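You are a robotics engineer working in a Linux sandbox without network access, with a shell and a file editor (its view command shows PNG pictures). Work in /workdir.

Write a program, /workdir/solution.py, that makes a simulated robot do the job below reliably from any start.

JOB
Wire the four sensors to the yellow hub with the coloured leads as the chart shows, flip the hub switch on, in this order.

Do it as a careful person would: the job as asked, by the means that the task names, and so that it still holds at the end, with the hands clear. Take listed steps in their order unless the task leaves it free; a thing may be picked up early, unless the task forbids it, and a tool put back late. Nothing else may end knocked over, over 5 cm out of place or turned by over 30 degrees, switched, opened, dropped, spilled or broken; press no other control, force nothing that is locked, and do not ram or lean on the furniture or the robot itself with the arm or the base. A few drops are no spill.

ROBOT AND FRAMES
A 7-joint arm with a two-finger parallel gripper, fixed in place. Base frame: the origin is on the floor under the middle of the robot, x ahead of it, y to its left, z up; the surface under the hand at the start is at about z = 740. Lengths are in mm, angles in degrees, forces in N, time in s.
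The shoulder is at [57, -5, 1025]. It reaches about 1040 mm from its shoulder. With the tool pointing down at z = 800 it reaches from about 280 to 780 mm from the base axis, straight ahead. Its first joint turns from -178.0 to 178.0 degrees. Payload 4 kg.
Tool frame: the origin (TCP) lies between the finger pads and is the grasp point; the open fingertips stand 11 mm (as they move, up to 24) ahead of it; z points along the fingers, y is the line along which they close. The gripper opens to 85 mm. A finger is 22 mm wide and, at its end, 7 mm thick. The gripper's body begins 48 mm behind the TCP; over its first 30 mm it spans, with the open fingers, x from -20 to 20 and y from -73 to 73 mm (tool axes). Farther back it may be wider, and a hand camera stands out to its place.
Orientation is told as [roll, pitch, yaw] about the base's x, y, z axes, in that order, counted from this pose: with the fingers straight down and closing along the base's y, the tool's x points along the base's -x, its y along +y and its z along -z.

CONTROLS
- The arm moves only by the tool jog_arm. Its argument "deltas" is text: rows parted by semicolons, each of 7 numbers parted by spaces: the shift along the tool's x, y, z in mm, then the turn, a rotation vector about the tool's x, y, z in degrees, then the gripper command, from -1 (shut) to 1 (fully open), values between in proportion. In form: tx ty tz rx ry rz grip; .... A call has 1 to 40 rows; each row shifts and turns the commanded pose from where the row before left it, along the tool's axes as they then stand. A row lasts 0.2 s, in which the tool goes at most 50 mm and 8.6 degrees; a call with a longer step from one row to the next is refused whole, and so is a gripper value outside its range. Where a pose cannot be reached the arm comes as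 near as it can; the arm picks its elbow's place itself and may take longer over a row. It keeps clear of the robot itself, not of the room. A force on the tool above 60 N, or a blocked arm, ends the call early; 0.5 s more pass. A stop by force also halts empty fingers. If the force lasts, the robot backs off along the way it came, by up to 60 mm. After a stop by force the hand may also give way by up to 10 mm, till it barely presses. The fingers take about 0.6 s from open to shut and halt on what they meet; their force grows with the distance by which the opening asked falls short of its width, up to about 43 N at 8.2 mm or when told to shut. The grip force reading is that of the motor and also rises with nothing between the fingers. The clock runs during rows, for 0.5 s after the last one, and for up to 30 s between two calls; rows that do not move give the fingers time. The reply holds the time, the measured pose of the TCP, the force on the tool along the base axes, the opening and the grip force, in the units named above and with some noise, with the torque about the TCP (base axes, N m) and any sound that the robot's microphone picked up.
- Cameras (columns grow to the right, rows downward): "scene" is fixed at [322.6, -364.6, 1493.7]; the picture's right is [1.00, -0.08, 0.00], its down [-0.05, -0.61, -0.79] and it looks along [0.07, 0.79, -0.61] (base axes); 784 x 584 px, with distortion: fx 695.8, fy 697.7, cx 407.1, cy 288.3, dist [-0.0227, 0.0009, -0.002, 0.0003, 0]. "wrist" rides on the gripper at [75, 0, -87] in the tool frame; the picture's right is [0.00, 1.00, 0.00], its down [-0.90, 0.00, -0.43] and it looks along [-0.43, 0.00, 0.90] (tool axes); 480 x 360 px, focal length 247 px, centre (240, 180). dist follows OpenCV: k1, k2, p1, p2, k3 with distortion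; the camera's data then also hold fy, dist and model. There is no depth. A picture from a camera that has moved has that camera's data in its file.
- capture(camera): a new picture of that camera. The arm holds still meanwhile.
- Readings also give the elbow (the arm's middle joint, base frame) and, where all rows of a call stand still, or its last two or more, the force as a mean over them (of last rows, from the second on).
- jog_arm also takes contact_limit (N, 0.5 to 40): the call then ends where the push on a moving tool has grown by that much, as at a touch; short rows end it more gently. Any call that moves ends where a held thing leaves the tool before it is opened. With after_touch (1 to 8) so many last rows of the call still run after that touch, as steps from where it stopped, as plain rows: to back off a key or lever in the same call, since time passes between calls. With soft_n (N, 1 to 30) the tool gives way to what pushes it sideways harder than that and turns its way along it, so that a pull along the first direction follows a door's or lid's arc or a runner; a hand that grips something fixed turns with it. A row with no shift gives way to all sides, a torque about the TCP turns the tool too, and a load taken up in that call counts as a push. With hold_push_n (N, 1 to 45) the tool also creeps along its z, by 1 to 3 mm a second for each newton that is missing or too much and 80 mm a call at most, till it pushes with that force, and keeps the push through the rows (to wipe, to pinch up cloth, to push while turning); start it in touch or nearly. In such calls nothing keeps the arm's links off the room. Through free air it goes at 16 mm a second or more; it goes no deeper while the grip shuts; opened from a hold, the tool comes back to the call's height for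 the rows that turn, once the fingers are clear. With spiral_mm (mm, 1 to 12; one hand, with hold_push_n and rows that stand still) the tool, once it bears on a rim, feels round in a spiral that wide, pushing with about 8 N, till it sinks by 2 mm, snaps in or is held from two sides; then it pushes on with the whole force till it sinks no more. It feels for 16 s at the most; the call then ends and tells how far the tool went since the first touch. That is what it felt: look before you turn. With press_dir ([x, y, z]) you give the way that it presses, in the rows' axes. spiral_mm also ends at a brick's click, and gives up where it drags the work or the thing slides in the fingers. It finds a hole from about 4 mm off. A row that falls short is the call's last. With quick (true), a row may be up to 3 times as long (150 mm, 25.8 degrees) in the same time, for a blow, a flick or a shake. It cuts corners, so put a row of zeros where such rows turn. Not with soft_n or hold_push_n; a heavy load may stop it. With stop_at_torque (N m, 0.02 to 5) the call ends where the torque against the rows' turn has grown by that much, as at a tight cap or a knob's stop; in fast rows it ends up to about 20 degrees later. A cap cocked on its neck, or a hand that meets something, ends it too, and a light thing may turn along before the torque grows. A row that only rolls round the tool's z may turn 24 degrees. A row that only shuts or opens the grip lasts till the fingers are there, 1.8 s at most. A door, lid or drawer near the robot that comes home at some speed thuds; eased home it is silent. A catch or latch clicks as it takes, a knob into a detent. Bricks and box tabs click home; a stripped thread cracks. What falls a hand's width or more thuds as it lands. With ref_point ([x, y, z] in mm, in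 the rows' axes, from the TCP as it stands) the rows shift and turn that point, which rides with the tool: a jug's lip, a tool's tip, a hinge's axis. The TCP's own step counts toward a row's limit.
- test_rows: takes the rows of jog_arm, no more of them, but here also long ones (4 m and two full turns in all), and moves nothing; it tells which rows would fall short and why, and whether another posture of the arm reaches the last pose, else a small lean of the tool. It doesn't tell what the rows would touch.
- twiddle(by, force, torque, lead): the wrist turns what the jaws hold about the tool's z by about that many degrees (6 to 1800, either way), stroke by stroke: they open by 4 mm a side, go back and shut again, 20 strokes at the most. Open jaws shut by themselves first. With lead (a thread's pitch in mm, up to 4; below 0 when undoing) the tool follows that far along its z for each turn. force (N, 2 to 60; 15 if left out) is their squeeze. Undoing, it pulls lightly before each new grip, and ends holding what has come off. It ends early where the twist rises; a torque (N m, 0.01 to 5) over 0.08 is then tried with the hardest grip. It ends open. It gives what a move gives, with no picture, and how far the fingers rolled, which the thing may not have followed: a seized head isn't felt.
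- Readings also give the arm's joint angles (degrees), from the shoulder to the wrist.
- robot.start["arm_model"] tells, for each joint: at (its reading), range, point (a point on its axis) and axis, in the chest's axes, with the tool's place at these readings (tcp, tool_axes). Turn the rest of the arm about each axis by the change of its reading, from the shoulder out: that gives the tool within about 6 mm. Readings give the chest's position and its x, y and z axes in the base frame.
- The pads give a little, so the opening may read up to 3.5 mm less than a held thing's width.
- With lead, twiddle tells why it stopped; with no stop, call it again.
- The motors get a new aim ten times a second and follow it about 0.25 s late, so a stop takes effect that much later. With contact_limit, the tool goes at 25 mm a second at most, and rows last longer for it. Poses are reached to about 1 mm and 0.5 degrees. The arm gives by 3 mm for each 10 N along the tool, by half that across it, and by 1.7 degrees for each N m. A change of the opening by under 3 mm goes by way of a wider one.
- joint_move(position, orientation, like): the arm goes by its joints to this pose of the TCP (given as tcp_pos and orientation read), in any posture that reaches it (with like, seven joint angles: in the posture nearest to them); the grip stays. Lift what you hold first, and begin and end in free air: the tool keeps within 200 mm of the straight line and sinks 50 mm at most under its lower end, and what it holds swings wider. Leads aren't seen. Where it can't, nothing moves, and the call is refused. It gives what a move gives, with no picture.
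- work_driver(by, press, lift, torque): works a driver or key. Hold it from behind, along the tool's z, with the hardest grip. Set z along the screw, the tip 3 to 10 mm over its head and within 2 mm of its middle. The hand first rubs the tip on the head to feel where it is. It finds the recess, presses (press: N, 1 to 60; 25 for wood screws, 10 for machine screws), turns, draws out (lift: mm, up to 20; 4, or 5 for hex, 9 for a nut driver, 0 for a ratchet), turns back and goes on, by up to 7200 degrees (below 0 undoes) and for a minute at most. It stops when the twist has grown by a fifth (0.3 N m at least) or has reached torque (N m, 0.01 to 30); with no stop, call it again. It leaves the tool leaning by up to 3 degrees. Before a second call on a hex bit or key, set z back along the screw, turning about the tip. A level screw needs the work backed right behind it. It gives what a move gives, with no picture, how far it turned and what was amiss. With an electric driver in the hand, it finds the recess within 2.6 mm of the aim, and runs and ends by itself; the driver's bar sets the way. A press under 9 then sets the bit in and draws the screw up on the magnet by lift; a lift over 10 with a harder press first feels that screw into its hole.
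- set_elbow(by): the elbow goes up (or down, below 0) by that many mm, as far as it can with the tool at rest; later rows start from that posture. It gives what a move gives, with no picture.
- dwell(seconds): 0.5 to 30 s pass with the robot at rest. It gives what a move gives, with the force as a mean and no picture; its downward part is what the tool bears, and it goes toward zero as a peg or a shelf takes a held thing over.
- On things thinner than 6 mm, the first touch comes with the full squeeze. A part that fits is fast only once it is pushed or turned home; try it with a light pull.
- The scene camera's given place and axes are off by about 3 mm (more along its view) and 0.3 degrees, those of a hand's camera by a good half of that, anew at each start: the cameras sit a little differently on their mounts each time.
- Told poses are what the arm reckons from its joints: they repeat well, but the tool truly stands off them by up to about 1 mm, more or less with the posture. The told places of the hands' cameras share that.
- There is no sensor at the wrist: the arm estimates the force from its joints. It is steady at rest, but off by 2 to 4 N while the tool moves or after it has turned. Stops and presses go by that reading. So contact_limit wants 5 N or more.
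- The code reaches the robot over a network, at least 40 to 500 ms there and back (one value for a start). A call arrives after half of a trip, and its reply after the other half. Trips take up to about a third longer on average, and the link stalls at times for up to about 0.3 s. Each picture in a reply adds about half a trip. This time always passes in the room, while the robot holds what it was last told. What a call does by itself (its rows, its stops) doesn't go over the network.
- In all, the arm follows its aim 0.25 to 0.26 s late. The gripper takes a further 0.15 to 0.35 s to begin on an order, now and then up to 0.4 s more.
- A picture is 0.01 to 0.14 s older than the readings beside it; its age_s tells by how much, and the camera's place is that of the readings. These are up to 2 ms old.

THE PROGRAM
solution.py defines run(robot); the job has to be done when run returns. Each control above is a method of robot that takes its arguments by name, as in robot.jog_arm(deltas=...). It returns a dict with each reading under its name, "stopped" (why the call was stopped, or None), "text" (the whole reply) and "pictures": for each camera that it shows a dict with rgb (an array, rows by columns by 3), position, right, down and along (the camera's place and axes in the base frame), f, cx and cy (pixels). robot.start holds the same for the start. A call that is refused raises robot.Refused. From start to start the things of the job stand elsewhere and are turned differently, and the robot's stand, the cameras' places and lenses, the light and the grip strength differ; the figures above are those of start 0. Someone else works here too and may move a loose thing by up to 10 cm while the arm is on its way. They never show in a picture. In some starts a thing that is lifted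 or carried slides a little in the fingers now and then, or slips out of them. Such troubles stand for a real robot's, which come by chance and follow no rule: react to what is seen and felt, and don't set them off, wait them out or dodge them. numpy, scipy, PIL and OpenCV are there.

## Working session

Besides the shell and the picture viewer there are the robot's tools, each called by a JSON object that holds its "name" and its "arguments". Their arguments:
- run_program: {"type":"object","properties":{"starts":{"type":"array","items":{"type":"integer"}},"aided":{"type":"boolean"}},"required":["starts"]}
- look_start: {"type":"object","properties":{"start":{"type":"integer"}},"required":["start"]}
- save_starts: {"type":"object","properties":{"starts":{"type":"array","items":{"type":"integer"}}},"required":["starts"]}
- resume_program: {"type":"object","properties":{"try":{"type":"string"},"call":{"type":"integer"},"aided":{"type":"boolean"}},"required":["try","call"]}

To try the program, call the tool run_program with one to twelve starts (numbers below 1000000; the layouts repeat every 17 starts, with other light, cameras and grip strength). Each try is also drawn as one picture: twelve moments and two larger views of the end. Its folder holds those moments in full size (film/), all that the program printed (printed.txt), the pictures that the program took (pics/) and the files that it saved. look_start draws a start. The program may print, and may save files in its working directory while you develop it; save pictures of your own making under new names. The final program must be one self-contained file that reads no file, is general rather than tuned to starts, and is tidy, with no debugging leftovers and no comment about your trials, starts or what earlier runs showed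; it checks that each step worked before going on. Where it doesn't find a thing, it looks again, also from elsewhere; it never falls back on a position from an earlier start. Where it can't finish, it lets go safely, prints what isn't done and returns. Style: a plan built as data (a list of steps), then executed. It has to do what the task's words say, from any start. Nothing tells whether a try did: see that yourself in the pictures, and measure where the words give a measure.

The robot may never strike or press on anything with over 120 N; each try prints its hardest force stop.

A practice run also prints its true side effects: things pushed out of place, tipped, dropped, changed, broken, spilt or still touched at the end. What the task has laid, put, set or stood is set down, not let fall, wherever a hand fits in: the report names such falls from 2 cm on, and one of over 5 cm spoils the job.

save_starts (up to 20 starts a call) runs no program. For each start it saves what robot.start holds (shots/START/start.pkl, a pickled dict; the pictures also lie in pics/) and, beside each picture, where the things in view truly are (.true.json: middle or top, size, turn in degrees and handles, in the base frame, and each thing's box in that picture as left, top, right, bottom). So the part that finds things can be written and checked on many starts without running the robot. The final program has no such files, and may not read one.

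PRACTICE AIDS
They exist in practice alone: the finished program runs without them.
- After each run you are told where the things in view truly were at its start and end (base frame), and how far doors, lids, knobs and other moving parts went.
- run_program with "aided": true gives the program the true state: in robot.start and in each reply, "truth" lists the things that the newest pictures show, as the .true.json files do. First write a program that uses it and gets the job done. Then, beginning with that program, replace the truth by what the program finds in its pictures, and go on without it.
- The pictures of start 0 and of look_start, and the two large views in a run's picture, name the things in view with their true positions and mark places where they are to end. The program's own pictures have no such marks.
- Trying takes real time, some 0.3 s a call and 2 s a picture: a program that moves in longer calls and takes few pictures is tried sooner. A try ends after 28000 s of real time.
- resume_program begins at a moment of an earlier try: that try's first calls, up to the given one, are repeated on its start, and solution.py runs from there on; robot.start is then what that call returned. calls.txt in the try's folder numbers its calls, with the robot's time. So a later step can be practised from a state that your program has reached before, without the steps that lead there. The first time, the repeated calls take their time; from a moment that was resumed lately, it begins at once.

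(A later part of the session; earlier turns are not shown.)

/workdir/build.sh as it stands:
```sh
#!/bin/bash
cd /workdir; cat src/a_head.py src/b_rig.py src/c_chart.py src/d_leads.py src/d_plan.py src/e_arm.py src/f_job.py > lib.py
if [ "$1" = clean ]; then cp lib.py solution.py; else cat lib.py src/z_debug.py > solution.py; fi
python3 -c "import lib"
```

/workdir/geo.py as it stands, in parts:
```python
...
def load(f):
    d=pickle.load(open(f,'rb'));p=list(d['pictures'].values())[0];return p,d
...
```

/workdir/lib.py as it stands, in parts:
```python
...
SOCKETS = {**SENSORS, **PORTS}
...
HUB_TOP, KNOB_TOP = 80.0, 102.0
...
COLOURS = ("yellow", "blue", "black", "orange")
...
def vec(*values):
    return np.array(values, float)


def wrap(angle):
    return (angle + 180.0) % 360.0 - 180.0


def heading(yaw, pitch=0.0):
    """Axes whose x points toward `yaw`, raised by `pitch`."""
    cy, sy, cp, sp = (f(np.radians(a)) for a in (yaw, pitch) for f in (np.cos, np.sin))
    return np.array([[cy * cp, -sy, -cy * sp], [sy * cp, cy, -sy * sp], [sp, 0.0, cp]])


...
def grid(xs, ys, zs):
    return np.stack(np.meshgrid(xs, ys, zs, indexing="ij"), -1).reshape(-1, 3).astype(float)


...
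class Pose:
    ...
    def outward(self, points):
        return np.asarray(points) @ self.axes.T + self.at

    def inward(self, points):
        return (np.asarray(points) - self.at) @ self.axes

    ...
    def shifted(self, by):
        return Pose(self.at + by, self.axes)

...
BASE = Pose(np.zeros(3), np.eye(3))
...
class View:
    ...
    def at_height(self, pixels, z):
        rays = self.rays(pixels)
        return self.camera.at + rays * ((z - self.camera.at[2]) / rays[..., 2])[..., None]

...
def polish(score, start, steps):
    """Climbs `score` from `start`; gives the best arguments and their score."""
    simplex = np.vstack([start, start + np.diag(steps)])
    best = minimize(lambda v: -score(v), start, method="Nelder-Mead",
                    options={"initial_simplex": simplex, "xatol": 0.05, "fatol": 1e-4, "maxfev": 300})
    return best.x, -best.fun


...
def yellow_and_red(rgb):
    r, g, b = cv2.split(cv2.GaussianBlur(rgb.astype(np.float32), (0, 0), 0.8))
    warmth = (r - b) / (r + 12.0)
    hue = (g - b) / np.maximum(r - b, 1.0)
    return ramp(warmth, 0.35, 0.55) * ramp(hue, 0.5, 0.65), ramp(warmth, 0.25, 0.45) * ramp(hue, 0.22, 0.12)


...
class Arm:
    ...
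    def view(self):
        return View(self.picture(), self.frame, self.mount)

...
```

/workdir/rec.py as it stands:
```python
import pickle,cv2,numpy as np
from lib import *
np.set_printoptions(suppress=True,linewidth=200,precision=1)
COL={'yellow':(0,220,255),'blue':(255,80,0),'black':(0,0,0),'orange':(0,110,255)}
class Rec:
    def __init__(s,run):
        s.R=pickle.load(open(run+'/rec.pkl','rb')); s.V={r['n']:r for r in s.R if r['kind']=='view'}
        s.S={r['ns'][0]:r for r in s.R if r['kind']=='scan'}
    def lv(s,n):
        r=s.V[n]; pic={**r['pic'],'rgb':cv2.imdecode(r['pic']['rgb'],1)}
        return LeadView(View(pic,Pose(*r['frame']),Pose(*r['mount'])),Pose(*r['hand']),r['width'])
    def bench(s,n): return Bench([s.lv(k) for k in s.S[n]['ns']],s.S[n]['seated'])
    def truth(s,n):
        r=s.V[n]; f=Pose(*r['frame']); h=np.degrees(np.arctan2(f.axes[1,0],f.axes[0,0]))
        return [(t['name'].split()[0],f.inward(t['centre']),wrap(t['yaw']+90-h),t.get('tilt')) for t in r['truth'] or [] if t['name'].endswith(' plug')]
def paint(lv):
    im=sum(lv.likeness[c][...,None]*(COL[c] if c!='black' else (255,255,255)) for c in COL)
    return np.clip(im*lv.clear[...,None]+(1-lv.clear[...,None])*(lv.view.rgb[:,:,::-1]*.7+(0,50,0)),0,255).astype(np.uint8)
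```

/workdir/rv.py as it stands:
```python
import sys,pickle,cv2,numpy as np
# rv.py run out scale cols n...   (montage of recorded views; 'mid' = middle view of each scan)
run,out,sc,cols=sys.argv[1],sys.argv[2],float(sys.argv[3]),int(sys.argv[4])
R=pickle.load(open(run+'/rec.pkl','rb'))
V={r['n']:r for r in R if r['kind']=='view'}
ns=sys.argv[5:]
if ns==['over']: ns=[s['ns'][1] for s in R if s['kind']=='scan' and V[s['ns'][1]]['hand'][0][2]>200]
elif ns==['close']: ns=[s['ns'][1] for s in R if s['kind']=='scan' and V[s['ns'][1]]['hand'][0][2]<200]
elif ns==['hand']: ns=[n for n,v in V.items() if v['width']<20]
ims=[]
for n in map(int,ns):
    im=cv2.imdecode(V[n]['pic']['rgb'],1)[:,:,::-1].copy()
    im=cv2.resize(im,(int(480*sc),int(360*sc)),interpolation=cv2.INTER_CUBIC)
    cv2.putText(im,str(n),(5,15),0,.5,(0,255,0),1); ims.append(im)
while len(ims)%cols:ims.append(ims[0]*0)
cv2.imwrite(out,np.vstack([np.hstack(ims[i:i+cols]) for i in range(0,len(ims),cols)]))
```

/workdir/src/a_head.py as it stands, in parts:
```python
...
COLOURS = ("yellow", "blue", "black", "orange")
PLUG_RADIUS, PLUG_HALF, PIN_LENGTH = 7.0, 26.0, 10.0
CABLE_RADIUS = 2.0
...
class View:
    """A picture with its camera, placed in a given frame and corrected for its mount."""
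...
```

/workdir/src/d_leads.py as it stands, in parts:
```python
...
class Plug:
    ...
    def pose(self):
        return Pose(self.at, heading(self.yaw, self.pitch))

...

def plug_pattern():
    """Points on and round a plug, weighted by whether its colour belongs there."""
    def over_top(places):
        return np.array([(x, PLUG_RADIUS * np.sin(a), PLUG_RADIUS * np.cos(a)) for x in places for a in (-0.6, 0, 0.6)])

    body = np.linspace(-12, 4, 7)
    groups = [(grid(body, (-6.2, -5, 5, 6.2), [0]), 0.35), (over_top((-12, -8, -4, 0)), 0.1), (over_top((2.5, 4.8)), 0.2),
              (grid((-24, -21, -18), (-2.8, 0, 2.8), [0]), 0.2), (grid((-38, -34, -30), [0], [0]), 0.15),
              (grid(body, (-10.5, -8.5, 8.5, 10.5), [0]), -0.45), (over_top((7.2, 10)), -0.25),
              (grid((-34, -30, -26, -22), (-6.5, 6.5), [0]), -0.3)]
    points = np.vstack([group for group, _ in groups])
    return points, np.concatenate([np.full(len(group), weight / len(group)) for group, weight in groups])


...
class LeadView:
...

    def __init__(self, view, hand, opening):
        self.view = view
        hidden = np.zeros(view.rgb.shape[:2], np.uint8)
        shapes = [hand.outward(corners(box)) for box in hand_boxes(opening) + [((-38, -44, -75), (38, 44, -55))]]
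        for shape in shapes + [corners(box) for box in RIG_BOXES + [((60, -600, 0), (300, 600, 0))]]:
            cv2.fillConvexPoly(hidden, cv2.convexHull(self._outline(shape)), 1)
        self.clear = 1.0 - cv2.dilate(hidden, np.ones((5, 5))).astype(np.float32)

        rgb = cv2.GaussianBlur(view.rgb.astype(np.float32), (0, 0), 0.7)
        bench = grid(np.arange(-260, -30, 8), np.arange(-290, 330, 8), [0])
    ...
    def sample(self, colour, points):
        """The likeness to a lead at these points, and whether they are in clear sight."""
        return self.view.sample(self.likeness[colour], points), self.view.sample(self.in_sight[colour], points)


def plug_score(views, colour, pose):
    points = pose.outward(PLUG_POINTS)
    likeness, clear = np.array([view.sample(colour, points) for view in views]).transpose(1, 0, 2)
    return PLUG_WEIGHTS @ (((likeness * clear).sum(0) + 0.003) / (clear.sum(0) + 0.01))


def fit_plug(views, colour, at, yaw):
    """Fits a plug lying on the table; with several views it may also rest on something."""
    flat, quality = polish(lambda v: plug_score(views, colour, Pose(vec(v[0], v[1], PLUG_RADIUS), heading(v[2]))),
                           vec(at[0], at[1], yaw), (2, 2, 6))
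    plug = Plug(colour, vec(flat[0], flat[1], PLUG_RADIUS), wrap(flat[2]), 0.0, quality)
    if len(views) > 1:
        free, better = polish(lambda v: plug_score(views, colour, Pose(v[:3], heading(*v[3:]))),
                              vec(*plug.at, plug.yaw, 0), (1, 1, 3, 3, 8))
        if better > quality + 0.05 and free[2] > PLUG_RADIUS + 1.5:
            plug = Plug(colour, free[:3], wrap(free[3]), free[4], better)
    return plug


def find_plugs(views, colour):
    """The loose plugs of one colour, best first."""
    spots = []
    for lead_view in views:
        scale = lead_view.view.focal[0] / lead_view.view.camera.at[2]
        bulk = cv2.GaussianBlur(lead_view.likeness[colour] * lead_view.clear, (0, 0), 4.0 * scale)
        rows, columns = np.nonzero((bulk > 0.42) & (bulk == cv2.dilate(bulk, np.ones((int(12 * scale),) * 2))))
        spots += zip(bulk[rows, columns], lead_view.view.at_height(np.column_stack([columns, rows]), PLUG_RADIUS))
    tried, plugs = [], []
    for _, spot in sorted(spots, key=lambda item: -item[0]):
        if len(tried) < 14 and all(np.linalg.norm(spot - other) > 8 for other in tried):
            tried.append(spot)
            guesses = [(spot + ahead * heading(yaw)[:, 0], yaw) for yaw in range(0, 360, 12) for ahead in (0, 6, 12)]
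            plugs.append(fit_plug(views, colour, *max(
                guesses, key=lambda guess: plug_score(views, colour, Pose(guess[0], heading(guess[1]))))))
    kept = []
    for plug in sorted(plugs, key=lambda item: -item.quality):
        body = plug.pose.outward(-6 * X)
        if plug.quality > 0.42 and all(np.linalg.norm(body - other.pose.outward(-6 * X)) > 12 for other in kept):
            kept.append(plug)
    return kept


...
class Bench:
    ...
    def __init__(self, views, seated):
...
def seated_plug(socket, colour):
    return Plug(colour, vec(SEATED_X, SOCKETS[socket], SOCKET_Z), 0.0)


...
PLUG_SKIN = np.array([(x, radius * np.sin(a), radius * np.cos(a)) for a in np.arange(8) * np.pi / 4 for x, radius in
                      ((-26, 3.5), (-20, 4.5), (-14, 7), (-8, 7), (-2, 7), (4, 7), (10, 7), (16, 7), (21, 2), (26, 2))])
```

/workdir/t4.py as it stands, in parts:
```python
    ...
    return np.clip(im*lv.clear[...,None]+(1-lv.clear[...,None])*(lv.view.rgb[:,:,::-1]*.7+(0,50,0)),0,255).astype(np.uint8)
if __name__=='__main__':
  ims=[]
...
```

```bash
cd /workdir; cat > chk.py <<'E'
E
python3 sm.py '011*' | sed -E 's/\| #[0-9]+ [a-z]+>[A-Z0-9]+ (\||$)/\1/g; s/\| #[0-9]+ [a-z]+>[A-Z0-9]+ (\||$)/\1/g; s/\| #[0-9]+ [a-z]+>[A-Z0-9]+ (\||$)/\1/g'; grep -h "inserted True" runs/01[01]*/log.txt | tr -d '[]' | awk '{print $3,$4,$5}' | python3 -c "
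import sys,numpy as np
a=np.loadtxt(sys.stdin);print(len(a),a.mean(0),a.std(0),a.min(0),a.max(0))"; grep -h "w12" runs/011*/log.txt | grep click | cut -c1-140
```

```text
011_start2 | #231 ora>6 b-4,c1.7
011_start4 | #237 blu>MID
011_start6 | #233 ora>TOP
011_start7 | #48 blu>P park | #120 bla>P b-27,c3.7 park | #271 blu>MID
011_start8 | #226 yel>LOW b-17,c3.9 park | #246 yel>LOW
011_start9 | #235 blu>MID
011_start10 | #231 yel>LOW
011_start11 | #74 bla>2 in[ 0.4 -0.5 -2.1] | #154 blu>MID in[-7.1 -0.3 -2.4] | #233 ora>TOP b-27,c3.7 park | #256 ora>TOP
    slides #89[-0.5 -0.3 -1.9]t91
011_start13 | #155 bla>2 SPIRAL NOT-IN park | #261 yel>3
    slides #168[ 0.3  1.3 -0.3]t78
011_start14 | #77 bla>P b-5,c1.8 park | #251 blu>MID
    slides #110[ 0.1 -0.2 -0.1]t91
011_start15 | #233 blu>MID
011_start16 | #154 ora>TOP b-9,c1.8 | #234 blu>MID
136 [ 0.20588235  0.12205882 -0.85367647] [0.92971886 0.45740495 0.36196118] [-7.1 -0.8 -2.4] [1.8 1.1 0.1]
    jog#257 t414.4 [  0.8   0.7 112.8] r[ -0.1   0.2 -44.8] F[-1.1 -0.6 -0.5] Mz-0.09 w12.2 [] click 
    jog#282 t417.3 [  0.3  -0.3 112.9] r[ -0.1   0.1 -44.9] F[-0.1 -0.5  0.9] Mz-0.21 w12.2 [] click 
    jog#286 t416.4 [  0.7   0.  113.2] r[  0.   -0.3 -45. ] F[ 0.7 -1.  -3.9] Mz0.16 w12.0 [] click 
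    jog#277 t438.4 [ -0.2   0.7 113.3] r[  0.2   0.2 -45. ] F[-1.8 -3.   3.1] Mz0.36 w12.1 [] click 
    jog#257 t390.2 [  0.4  -0.7 112.7] r[ -0.    0.2 -45.1] F[ 2.7 -3.4  0.1] Mz0.27 w12.0 [] click 
    jog#258 t484.1 [ -0.1   0.6 113.1] r[ -0.1   0.  -44.9] F[-2.2  1.6  3.1] Mz0.07 w12.0 [] click 
    jog#297 t494.0 [ -0.4   0.5 113.1] r[ -0.1   0.  -44.9] F[0.6 6.6 1. ] Mz0.37 w12.0 [] click 
    jog#272 t488.6 [ -0.1   0.5 112.8] r[  0.1   0.4 -44.9] F[-1.8  0.1  2. ] Mz-0.04 w12.0 [] click 
    jog#262 t360.2 [ -0.    0.4 113.4] r[ -0.    0.2 -45. ] F[2.2 1.5 0.9] Mz0.28 w12.0 [] click 
```

```bash
cd /workdir && sed -n '/HANDLE#155/,/HANDLE#1[89]/p' runs/011_start13/log.txt | cut -c1-200;  sed -n '/HANDLE#154/,/inserted/p' runs/011_start11/log.txt | cut -c1-200; python3 rv.py runs/011_start13 v/a.png 1.3 3 163 166 168 $(grep "in hand" runs/011_start13/log.txt | grep -o "#17[0-9]" | tr -d '#') 2>&1 | tail -1
```

```text
HANDLE#155 bla[-123.   -14.9   11.4] y59 p-2 q0.75 -> 2
scan#157 yel[-132.9  202.     7. ] y20 p0 q0.87 | yel[-198.7  178.9    7. ] y-161 p0 q0.42 | bla[-123.   -14.9   11.3] y59 p-4 q0.81 | ora[ -82.1 -255.3    7. ] y-27 p0 q0.86
  take bla[-123.   -14.9   11.3] y59 p-4 q0.81 open 28 back -4 side 0 cost 0.2 [-125.   -18.4   29.3] lean -0 T[-123.2  -16.3   10.6] y56 t74 T[ -42.3 -180.2   44.6] y0 t90
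    jog#162 t224.6 [-125.6  -18.5   83.8] r[ 0.  -0.1 59.3] F[ 1.2 -2.2  2.6] Mz-0.13 w28.1 []  
    jog#164 t228.2 [-125.3  -18.7   29.1] r[ 0.  -0.1 59.3] F[-1.6  0.8 -0.9] Mz0.15 w28.1 ['contact_limit']  
    jog#165 t229.8 [-125.3  -18.7   29.1] r[ 0.  -0.1 59.3] F[-1.4  0.6 -1.1] Mz0.13 w13.9 []  
  view#166 in hand T[-123.2  -16.3   10.6] y60 t74 T[ -42.3 -180.2   44.6] y0 t90
    jog#167 t233.9 [-74.3  60.2  63.6] r[ 0.1 -4.1  0.3] F[-1.4  0.4 -3.6] Mz0.15 w13.9 []  
  view#168 in hand T[-70.2  60.9  45.6] y1 t78 T[ -42.3 -180.2   44.6] y0 t90
  insert 2 held [-4.3 -0.  17.9]
    jog#169 t235.3 [-63.3  59.8  63.6] r[ 0.1 -4.1  0.3] F[-1.4  0.7 -3.6] Mz0.01 w13.9 []  
    jog#170 t239.5 [-55.2  59.8  63.5] r[ 0.2 -3.6  0.2] F[-1.5 -0.1 -0.1] Mz0.03 w13.9 ['contact_limit']  stopped in row 18: the force on the tool changed by as much as was asked; the commanded pose 
    jog#171 t240.9 [-61.3  59.9  63.6] r[-0.  -4.9  0.1] F[ 1.5 -0.5  0.2] Mz0.1 w13.9 []  
    jog#172 t241.8 [-61.3  59.9  63.3] r[-0.  -4.9  0.1] F[ 1.3 -0.6  0.2] Mz0.14 w13.9 []  
  view#173 in hand T[-56.8  60.2  45.6] y1 t79 T[ -42.3 -180.2   44.6] y0 t90
    jog#174 t249.0 [-50.2  58.9  68.9] r[ 0.4 -1.4  0.7] F[-1.1 -0.1 -0.1] Mz-0.01 w13.9 ['hold_push_n', 'spiral_mm', 'press_dir']  stopped in row 5: it sank and bears again, or is held from two sides
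    jog#175 t250.2 [-50.2  58.9  69. ] r[ 0.4 -1.3  0.7] F[-0.9 -0.4  0. ] Mz0.01 w13.9 []  
    jog#176 t252.6 [-71.9  60.   63.4] r[ 0.  -4.3  0.3] F[ 0.7 -0.3  1.2] Mz0.27 w13.9 []  
  view#177 in hand T[-66.7  60.2  45.6] y1 t79 T[ -42.3 -180.2   44.6] y0 t90
  inserted False [-23.2   0.1  -0. ]
  park at [-100.   90.    7.] 0
    jog#178 t255.4 [-104.5   90.    62.9] r[-0.1 -4.3  0.3] F[-1.1 -1.3  1.3] Mz0.08 w13.9 []  
    jog#179 t256.2 [-104.5   90.    63. ] r[-0.1 -4.3  0.3] F[-1.1 -1.3  1.2] Mz0.08 w13.9 []  
    jog#180 t258.6 [-106.4   89.8   27.5] r[-0.  -4.3 -0.2] F[0.1 0.4 1.5] Mz0.05 w13.9 ['contact_limit']  stopped in row 2: the force on the tool changed by as much as was asked; the commanded pose n
    jog#181 t260.0 [-106.4   89.8   27.5] r[-0.  -4.3 -0.2] F[0.5 0.5 0.6] Mz0.04 w24.8 []  
scan#184 yel[-151.9  253.     7. ] y22 p0 q0.82 | yel[-133.1  202.2    7. ] y21 p0 q0.80 | bla[-99.8  90.3   7. ] y47 p0 q0.91 | ora[ -82.8 -254.     7. ] y-27 p0 q0.72
HANDLE#188 yel[-151.9  253.     7. ] y22 p0 q0.82 -> LOW
HANDLE#154 blu[-92.8  64.7   7. ] y23 p0 q0.73 -> MID
scan#156 blu[-93.2  64.3   7. ] y22 p0 q0.84 | bla[-115.9 -127.7    7. ] y-23 p0 q0.72
  take blu[-93.2  64.3   7. ] y22 p0 q0.84 open 28 back -5 side 33 cost 1.1 [-101.8   60.7   27. ] lean 12 T[-93.6  62.7   6.9] y21 t90 T[-42.9 -60.4  44.9] y-1 t90
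    jog#161 t240.3 [-112.    55.4   80.8] r[ -0.2 -12.   22.4] F[0.7 0.3 0.4] Mz-0.11 w28.1 []  
    jog#163 t246.1 [-102.    59.7   27. ] r[ -0.2 -12.   22.4] F[-1.9  1.1  0.1] Mz0.14 w28.1 ['contact_limit']  
    jog#164 t247.5 [-102.1   59.7   27.2] r[ -0.2 -12.   22.3] F[-1.9  0.8  0.2] Mz0.16 w14.1 []  
  view#165 in hand T[-80.8  66.9   6.9] y21 t90 T[-42.9 -60.4  44.9] y-1 t90
    jog#166 t253.5 [-77.2 179.5  65.5] r[ -0.4 -12.2  -0. ] F[-1.2  0.6  0.2] Mz-0.09 w14.1 []  
  view#167 in hand T[-54.5 177.9  44.9] y-2 t90 T[-42.9 -60.4  44.9] y-1 t90
  insert MID held [-5.5  0.  21.9]
    jog#168 t254.8 [-70.  179.7  65.1] r[ -0.3 -11.6   0.1] F[-7.8 -0.2  0.8] Mz-0.27 w14.1 []  
    jog#169 t255.6 [-69.9 179.8  65.1] r[ -0.3 -11.6   0.1] F[-7.7 -0.1  0.8] Mz-0.25 w14.1 []  
    jog#170 t256.6 [-68.6 179.5  65.2] r[ -0.  -11.4   0.1] F[-11.   -1.2   0.6] Mz-0.18 w14.1 []  
    jog#171 t257.4 [-68.6 179.5  65.2] r[ -0.  -11.4   0.1] F[-11.   -1.1   0.6] Mz-0.2 w14.1 []  
    jog#172 t261.7 [-59.6 179.9  64. ] r[ -0.5 -10.5  -0.1] F[-1.5 -0.8  0.4] Mz0.04 w14.1 ['contact_limit'] snap stopped in row 18: the force on the tool changed by as much as was asked; the commande
    jog#173 t262.7 [-59.6 179.9  64. ] r[ -0.5 -10.5  -0.1] F[-1.3 -0.7  0.6] Mz0.06 w14.1 []  
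  inserted True [-7.1 -0.3 -2.4]
```

```bash
cd /workdir && python3 - <<'E'
p='/workdir/src/d_leads.py'; s=open(p).read()
a=s.index('def fit_plug'); b=s.index('def find_plugs')
s=s[:a]+'''def resting_height(pitch):
    """The height of a tipped plug's middle, with its low end on the table."""
    return -(PLUG_SKIN @ heading(0, pitch)[2]).min()


def fit_plug(views, colour, at, yaw):
    """Fits a plug lying flat; with several views it may also be tipped by its cable, or rest on something."""
    def fit(make, start, steps):
        best, quality = polish(lambda v: plug_score(views, colour, make(*v).pose), start, steps)
        return replace(make(*best), quality=quality)

    def lying(x, y, turn, pitch=0.0, lift=0.0):
        return Plug(colour, vec(x, y, resting_height(pitch) + abs(lift)), wrap(turn), pitch)

    plug = fit(lying, vec(at[0], at[1], yaw), (2, 2, 6))
    if len(views) > 1 and plug.quality > 0.25:
        flat = (*plug.at[:2], plug.yaw)
        others = [(fit(lying, vec(*flat, pitch), (1, 1, 3, 4)), 0.03) for pitch in (-12, 8)]
        others.append((fit(lying, vec(*flat, 0, 4), (1, 1, 3, 8, 3)), 0.06))
        plug = max([(plug, 0.0)] + others, key=lambda pair: pair[0].quality - pair[1])[0]
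    return plug


def slide_along(view, colour, pose):
    """How far along its axis a plug that should be at `pose` appears, and how well it fits there."""
    scores = {shift: plug_score([view], colour, pose @ BASE.shifted(shift * X)) for shift in np.arange(-24, 24.1, 0.5)}
    return max(scores.items(), key=lambda pair: pair[1] - 0.004 * abs(pair[0]))


'''+s[b:]
s=s.replace('''    def __init__(self, view, hand, opening):
        self.view = view''','''    def __init__(self, view, hand, opening):
        self.view = view''')
open(p,'w').write(s)
E
./build.sh; cat > t9.py <<'E'
from rec import *
import sys,glob,time
from multiprocessing import Pool
def one(run):
    r=Rec(run); o=[];E=[];H=[];S=[]
    for n,s in r.S.items():
        V=[r.lv(k) for k in s['ns']]
        close=r.V[n]['hand'][0][2]<200
        if not close:
            for sock in SOCKETS:
                for c in COLOURS:
                    tail = seated_plug(sock, c).pose.outward(grid(np.arange(-34, -17, 2), [0], [0]))
                    S.append((s['seated'].get(sock)==c,np.median([v.sample(c,tail)[0].mean() for v in V]),run,n,sock,c))
            continue
        mid=r.V[s['ns'][1]]['hand'][0]-(20,0,0)
        c,at,yaw,tilt=min((t for t in r.truth(s['ns'][1]) if t[1][2]<35),key=lambda t:np.linalg.norm((t[1]-mid)[:2]))
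        P=find_plugs(V,c)
        if not P: o.append(f'{run} {n} none'); continue
        p=min(P,key=lambda p:np.linalg.norm(p.at-at))
        e=(*(-p.pose.inward(at)),wrap(p.yaw-yaw),p.pitch-(tilt-90),p.quality);E.append(e)
        if abs(tilt-90)>2 or p.pitch or np.abs(e[:3]).max()>2.2: o.append(f'{run} {n} {c} z{at[2]:.1f} t{tilt-90} err {np.array(e)}')
    for n,v in r.V.items():
        if v['width']<20 and v['hand'][0][2]<40:
            hand=Pose(*v['hand']); c,at,yaw,tilt=min(r.truth(n),key=lambda t:np.linalg.norm(t[1]-hand.outward(18*Z)))
            at=hand.outward(hand.inward(at)*(1,0,1)); yaw=np.degrees(np.arctan2(-hand.axes[0,1],hand.axes[1,1]))
            for d in (0,-8,8):
                sh,q=slide_along(r.lv(n),c,Pose(at,heading(yaw,tilt-90))@BASE.shifted(d*X)); H.append((COLOURS.index(c),sh+d,q))
                if abs(sh+d)>2.5: o.append(f'{run} {n} {c} hand {d} {sh+d} {q:.2f}')
    return o,E,H,S
if __name__=='__main__':
    R=Pool(8).map(one,sorted(sum((glob.glob('runs/'+a) for a in sys.argv[1:]),[])))
    o,E,H,S=(sum((r[i] for r in R),[]) for i in range(4))
    print('\n'.join(o)); np.set_printoptions(precision=2)
    E=np.array(E);H=np.array(H);print(E.mean(0),E.std(0),E.min(0),E.max(0))
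    for c in range(4): h=H[H[:,0]==c];print(COLOURS[c],h.mean(0),h.std(0),h.min(0),h.max(0))
    print([(round(float(s[1]),2),*s[2:]) for s in sorted(s for s in S if s[0])[:6]]); print([(round(float(s[1]),2),*s[2:]) for s in sorted(s for s in S if not s[0])[-6:]])
E
nproc; time OMP_NUM_THREADS=1 python3 t9.py '011*'
```

```text
2
runs/011_start11 218 black hand 8 4.5 0.35
runs/011_start13 157 black z10.6 t-16 err [ 0.8  0.4  0.1 -0.3  2.4  0.8]
runs/011_start14 99 black z9.9 t-9 err [ 0.6 -0.8 -0.7  0.2  1.1  0.9]
runs/011_start14 108 black hand 0 3.0 0.63
runs/011_start14 108 black hand -8 3.0 0.63
runs/011_start14 108 black hand 8 3.5 0.63
runs/011_start15 60 black hand 8 3.0 0.64
runs/011_start16 58 black hand 0 3.5 0.62
runs/011_start16 58 black hand -8 3.5 0.62
runs/011_start16 58 black hand 8 3.5 0.62
runs/011_start2 116 black hand 0 15.5 0.55
runs/011_start2 116 black hand -8 15.5 0.55
runs/011_start2 116 black hand 8 15.5 0.55
[ 0.32 -0.25  0.09  0.01  0.03  0.9 ] [0.54 0.72 0.25 0.68 0.26 0.04] [-1.23 -1.67 -0.67 -2.16  0.    0.74] [1.6  1.47 0.36 1.53 2.38 0.95]
yellow [0.   0.94 0.72] [0.   0.64 0.01] [ 0.  -0.5  0.7] [0.   2.   0.73]
blue [1.   1.14 0.71] [0.   0.62 0.02] [ 1.   -0.5   0.66] [1.   2.   0.73]
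black [2.   2.58 0.62] [0.   2.84 0.07] [ 2.   -2.5   0.35] [ 2.   15.5   0.69]
orange [3.   0.57 0.7 ] [0.   0.5  0.02] [ 3.   -0.5   0.66] [3.   2.   0.72]
[(0.39, 'runs/011_start8', 222, '2', 'black'), (0.39, 'runs/011_start14', 196, '2', 'black'), (0.41, 'runs/011_start11', 203, '2', 'black'), (0.41, 'runs/011_start8', 119, '2', 'black'), (0.41, 'runs/011_start8', 242, '2', 'black'), (0.41, 'runs/011_start8', 146, '2', 'black')]
[(0.19, 'runs/011_start2', 25, 'MID', 'yellow'), (0.2, 'runs/011_start2', 100, 'MID', 'yellow'), (0.2, 'runs/011_start2', 151, 'MID', 'yellow'), (0.22, 'runs/011_start2', 126, 'MID', 'yellow'), (0.32, 'runs/011_start8', 222, 'LOW', 'yellow'), (0.4, 'runs/011_start8', 197, 'LOW', 'yellow')]
real	0m59.439s
user	1m49.641s
sys	0m0.721s
```

```bash
cd /workdir && cat > t10.py <<'E'
from rec import *
ims=[];ps=[]
for run,n in (('011_start11',218),('011_start14',108),('011_start15',60),('011_start16',58),('011_start2',116),('010_start12',214)):
    lv=Rec('runs/'+run).lv(n)
    f=lambda im:cv2.resize(im[150:300,195:295],None,fx=3,fy=3,interpolation=cv2.INTER_CUBIC)
    ims.append(f(np.clip(lv.view.rgb[:,:,::-1]*1.6,0,255).astype(np.uint8))); ps.append(f(paint(lv)))
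cv2.imwrite('v/a.png',np.vstack([np.hstack(ims),np.hstack(ps)]))
E
python3 t10.py
```

```text
(no output)
```

View /workdir/v/a.png

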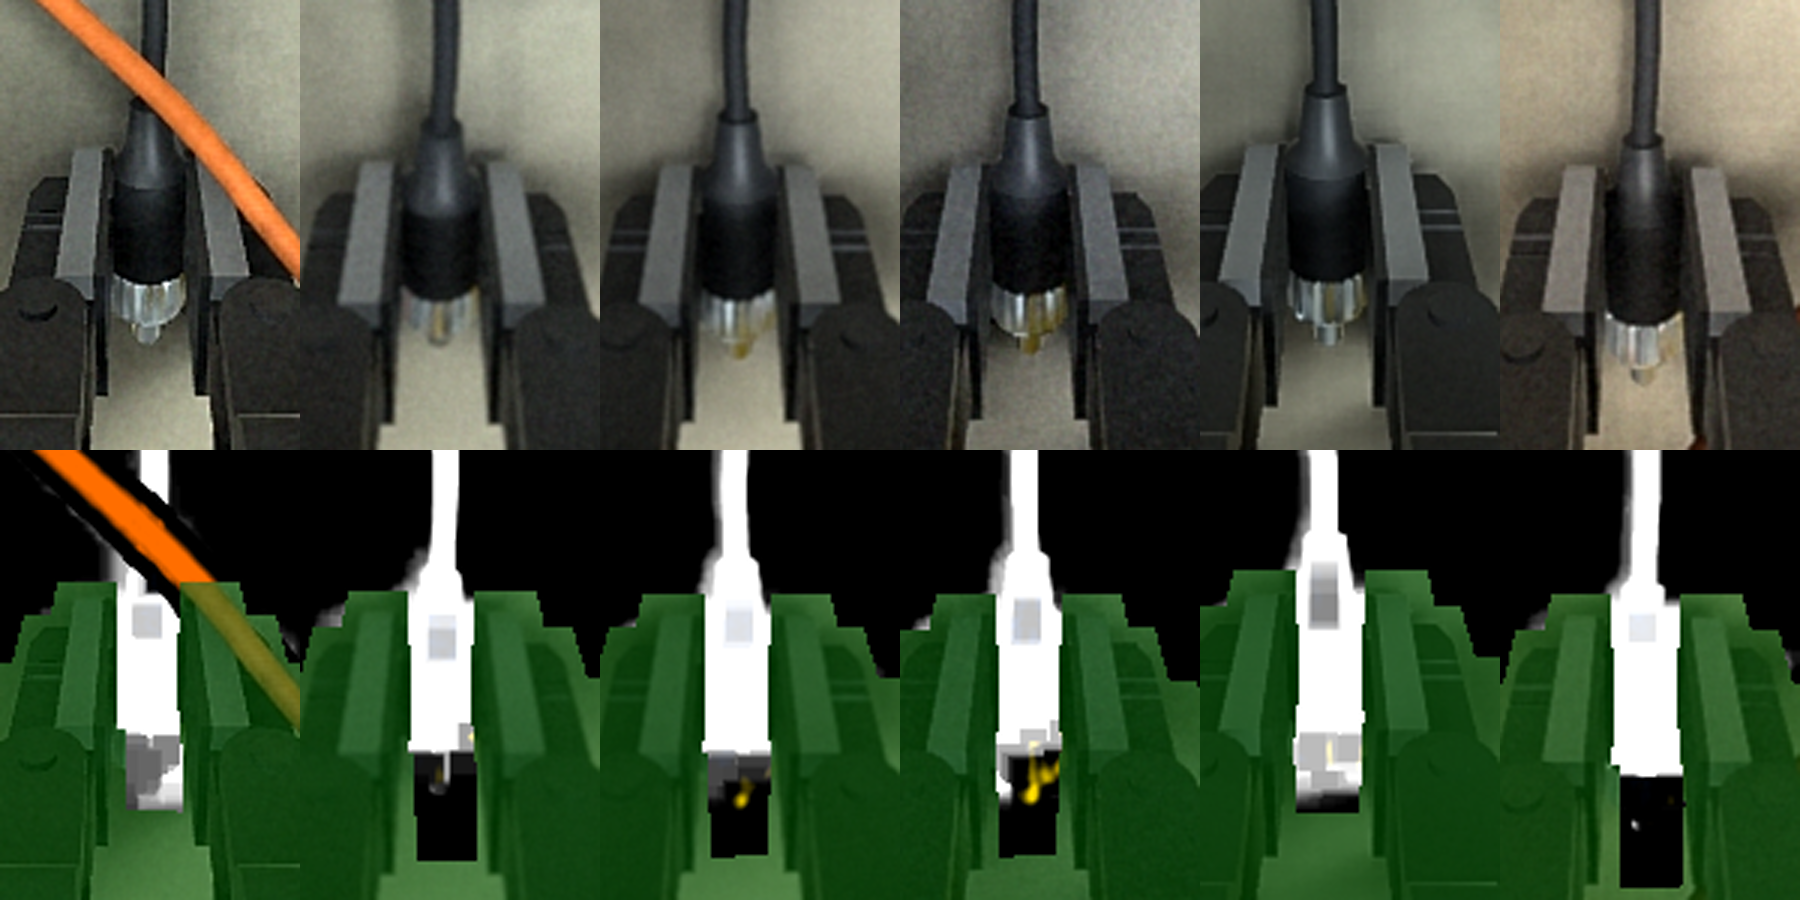

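```bash
cd /workdir && python3 - <<'E'
p='/workdir/src/d_leads.py'; s=open(p).read()
a=s.index('def slide_along'); b=s.index('def find_plugs')
s=s[:a]+'''def shift_in_jaws(view, pose):
    """How far ahead of `pose` a held plug lies, going by where its bright collar begins; 0 if that is not seen."""
    places = np.arange(-30.0, 40.0, 0.5)
    grey = np.log(view.rgb.min(2).astype(np.float32) + 10.0)
    profile = view.sample(grey, pose.outward(over_plug(places))).reshape(len(places), -1).mean(1)
    steps = {places[i] - COLLAR_AT: profile[i + 1:i + 6].mean() - profile[i - 20:i - 1].max() for i in range(20, len(places) - 6)}
    shift = max(steps, key=lambda each: steps[each] - 0.008 * abs(each))
    return shift if steps[shift] > 0.3 else 0.0


'''+s[b:]
s=s.replace('''def plug_pattern():
    """Points on and round a plug, weighted by whether its colour belongs there."""
    def over_top(places):
        return np.array([(x, PLUG_RADIUS * np.sin(a), PLUG_RADIUS * np.cos(a)) for x in places for a in (-0.6, 0, 0.6)])

''','''def over_plug(places):
    """Points across a plug's top, at these places along it."""
    return np.array([(x, PLUG_RADIUS * np.sin(a), PLUG_RADIUS * np.cos(a)) for x in places for a in (-0.6, 0, 0.6)])


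def plug_pattern():
    """Points on and round a plug, weighted by whether its colour belongs there."""
''').replace('over_top','over_plug')
open(p,'w').write(s)
p='/workdir/src/a_head.py'; s=open(p).read()
s=s.replace('PLUG_RADIUS, PLUG_HALF, PIN_LENGTH = 7.0, 26.0, 10.0','PLUG_RADIUS, PLUG_HALF, COLLAR_AT, PIN_LENGTH = 7.0, 26.0, 6.0, 10.0')
open(p,'w').write(s)
E
./build.sh; cat > t11.py <<'E'
from rec import *
import sys,glob,lib,inspect
exec(inspect.getsource(shift_in_jaws).replace('return shift if steps[shift] > 0.3 else 0.0','return shift,steps[shift]'))
H=[]
for run in sorted(sum((glob.glob('runs/'+a) for a in sys.argv[1:]),[])):
    r=Rec(run)
    for n,v in r.V.items():
        if v['width']<20:
            hand=Pose(*v['hand']); c,at,yaw,tilt=min(r.truth(n),key=lambda t:np.linalg.norm(t[1]-hand.outward(18*Z)))
            at=hand.outward(hand.inward(at)*(1,0,1)); yaw=np.degrees(np.arctan2(-hand.axes[0,1],hand.axes[1,1]))
            view=View({**v['pic'],'rgb':cv2.imdecode(v['pic']['rgb'],1)},Pose(*v['frame']),Pose(*v['mount']))
            for d in (0,-12,12):
                sh,q=shift_in_jaws(view,Pose(at,heading(yaw,tilt-90))@BASE.shifted(d*X)); H.append((COLOURS.index(c),sh+d,q))
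                if abs(sh+d)>2.5: print(f'{run} {n} {c} hand {d} {sh+d} {q:.2f}',hand.at)
H=np.array(H);np.set_printoptions(precision=2)
for c in range(4): h=H[H[:,0]==c];print(COLOURS[c],h.mean(0),h.std(0),h.min(0),h.max(0))
E
python3 t11.py '01[01]*' | tail -20; for r in runs/011_start{2,4,6,7,8,9}; do ls $r/pics/*.png | tail -2; done | xargs python3 vw.py v/a.png 1 4
```

```text
runs/010_start1 114 black hand 0 3.0 1.41 [-126.3  -88.    25.2]
runs/010_start1 114 black hand -12 3.0 1.41 [-126.3  -88.    25.2]
runs/010_start1 114 black hand 12 3.0 1.41 [-126.3  -88.    25.2]
runs/010_start12 111 black hand 0 3.0 1.58 [-127.   -31.3   25.6]
runs/010_start12 111 black hand -12 3.0 1.58 [-127.   -31.3   25.6]
runs/010_start12 111 black hand 12 3.0 1.58 [-127.   -31.3   25.6]
yellow [0.   0.87 1.18] [0.   0.69 0.14] [ 0.   -0.5   0.79] [0.   2.   1.53]
blue [1.   1.02 1.18] [0.   0.64 0.19] [ 1.   -0.5   0.76] [1.   2.5  1.64]
black [2.   1.25 1.41] [0.   0.69 0.17] [2.   0.   0.95] [2.   3.   1.86]
orange [3.   0.94 1.18] [0.   0.6  0.18] [ 3.   -0.5   0.61] [3.   2.   1.62]
```

View /workdir/v/a.png

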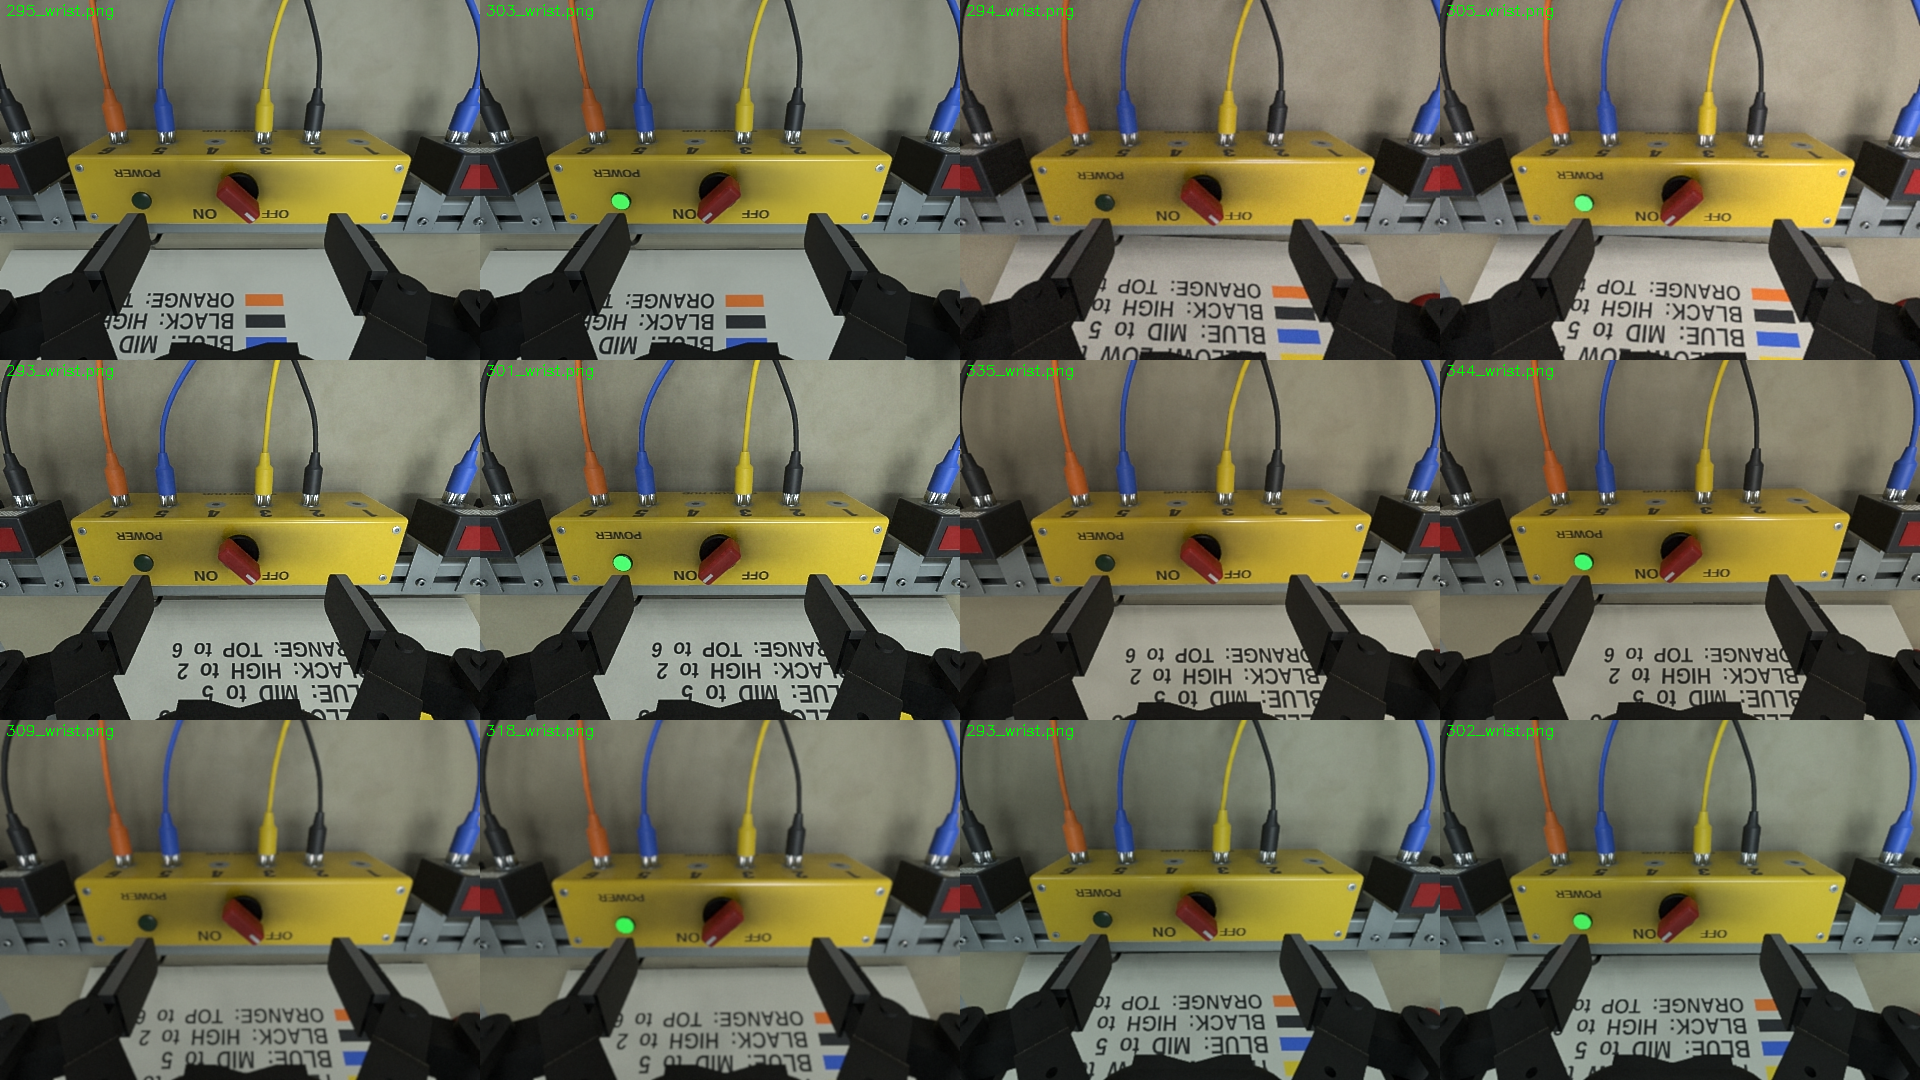

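```bash
cd /workdir && cat > t12.py <<'E'
from rec import *
import glob,json,re
for run in sorted(glob.glob('runs/011*'))[:6]:
    r=Rec(run); v=list(r.V.values())[-1]; o=[]
    for f in sorted(glob.glob(run+'/pics/*wrist.png'))[-2:]:
        view=View({**json.load(open(f[:-3]+'json')),'rgb':cv2.imread(f)[:,:,::-1].copy()},Pose(*v['frame']),Pose(*v['mount']))
        rgb=view.rgb.astype(float); m=np.argwhere((rgb[...,1]>1.5*rgb[...,0])&(rgb[...,1]>1.5*rgb[...,2])&(rgb[...,1]>150))
        red = cv2.GaussianBlur(yellow_and_red(view.rgb)[1], (0, 0), 1.5)
        bar = grid((-17, -14, -11, 11, 14, 17), (-5, 5), [KNOB_TOP - 16,KNOB_TOP - 1])
        a=max(np.arange(-60.0, 61.0, 1.0), key=lambda yaw: view.sample(red, bar @ heading(yaw).T).mean())
        o+=[a,view.at_height(m.mean(0)[::-1],HUB_TOP+2) if len(m) else None, view.sample(view.rgb,[vec(8,-75,82)])[0]]
    print(*o)
Q=[]
for run in sorted(glob.glob('runs/01[01]*')):
    r=Rec(run)
    for l in open(run+'/log.txt'):
        if l.startswith('scan#'):
            n=int(l.split()[0][5:]); T=sum((r.truth(k) for k in r.S[n]['ns']),[])
            if r.V[n]['hand'][0][2]<200: continue
            for m in re.finditer(r'(\w{3})\[([^\]]*)\] y(\S+) p\S+ q(\S+)',l):
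                at=np.array(m[2].split(),float); Q.append((any(t[0][:3]==m[1] and np.linalg.norm(t[1]-at)<6 and abs(wrap(t[2]-float(m[3])))<15 for t in T),float(m[4]),m[1],run[5:],n))
print(len(Q),sorted(q[1:] for q in Q if q[0])[:8],sorted(q[1:] for q in Q if not q[0])[-8:])
E
python3 t12.py
```

```text
20.0 None [29 43 32] -22.0 [ 10.4 -75.7  82. ] [ 83 255 116]
23.0 None [33 49 38] -22.0 [ 10.2 -75.7  82. ] [ 65 223  95]
14.0 None [22 33 25] -19.0 [ 10.1 -75.   82. ] [ 58 243  86]
21.0 None [27 43 34] -22.0 [ 10.3 -75.8  82. ] [ 73 245 112]
20.0 None [26 42 32] -21.0 [ 10.3 -76.   82. ] [ 66 240  99]
42.0 None [22 37 29] -41.0 [ 10.2 -75.6  82. ] [ 65 246 102]
786 [(0.43, 'ora', '011_start11', 44), (0.44, 'ora', '011_start11', 97), (0.44, 'ora', '011_start11', 149), (0.44, 'ora', '011_start11', 178), (0.45, 'ora', '011_start11', 70), (0.45, 'ora', '011_start11', 123), (0.46, 'ora', '011_start11', 24), (0.46, 'ora', '011_start2', 126)] []
```

```bash
cd /workdir && grep -E "^scan#(44|149) " runs/011_start11/log.txt; grep -E "^scan#(126) " runs/011_start2/log.txt; cat > t10.py <<'E'
from rec import *
ims=[];ps=[]
for run,n,i in (('011_start11',44,1),('011_start11',44,0),('011_start11',44,2),('011_start2',126,1)):
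    r=Rec('runs/'+run); lv=r.lv(r.S[n]['ns'][i])
    ims.append(lv.view.rgb[:,:,::-1]); ps.append(paint(lv))
cv2.imwrite('v/a.png',np.vstack([np.hstack(ims),np.hstack(ps)]))
E
python3 t10.py
```

```text
scan#44 yel[-66.2 161.7   7. ] y-9 p0 q0.74 | yel[-57.6 215.1   7. ] y-8 p0 q0.70 | blu[-104.5   58.6    7. ] y7 p0 q0.83 | blu[-98.3   4.7   7. ] y6 p0 q0.82 | bla[-121.7  -74.3    7. ] y7 p0 q0.87 | bla[-115.7 -127.9    7. ] y6 p0 q0.84 | ora[ -49.3 -217.2    7. ] y25 p0 q0.57 | ora[ -28.2 -265.6    7. ] y27 p0 q0.43
scan#149 blu[-92.8  64.7   7. ] y23 p0 q0.73 | bla[-116.2 -127.     7. ] y-21 p0 q0.91 | ora[ -49.4 -217.3    7. ] y24 p0 q0.56 | ora[ -28.3 -265.9    7. ] y26 p0 q0.44
scan#126 yel[-70.  153.1   7. ] y-26 p0 q0.71 | yel[-46.4 201.5   7. ] y-26 p0 q0.66 | blu[-101.5   94.9    7. ] y24 p0 q0.79 | ora[-185.5 -206.3    7. ] y7 p0 q0.65 | ora[-192.7  -65.4    7. ] y32 p0 q0.46
```

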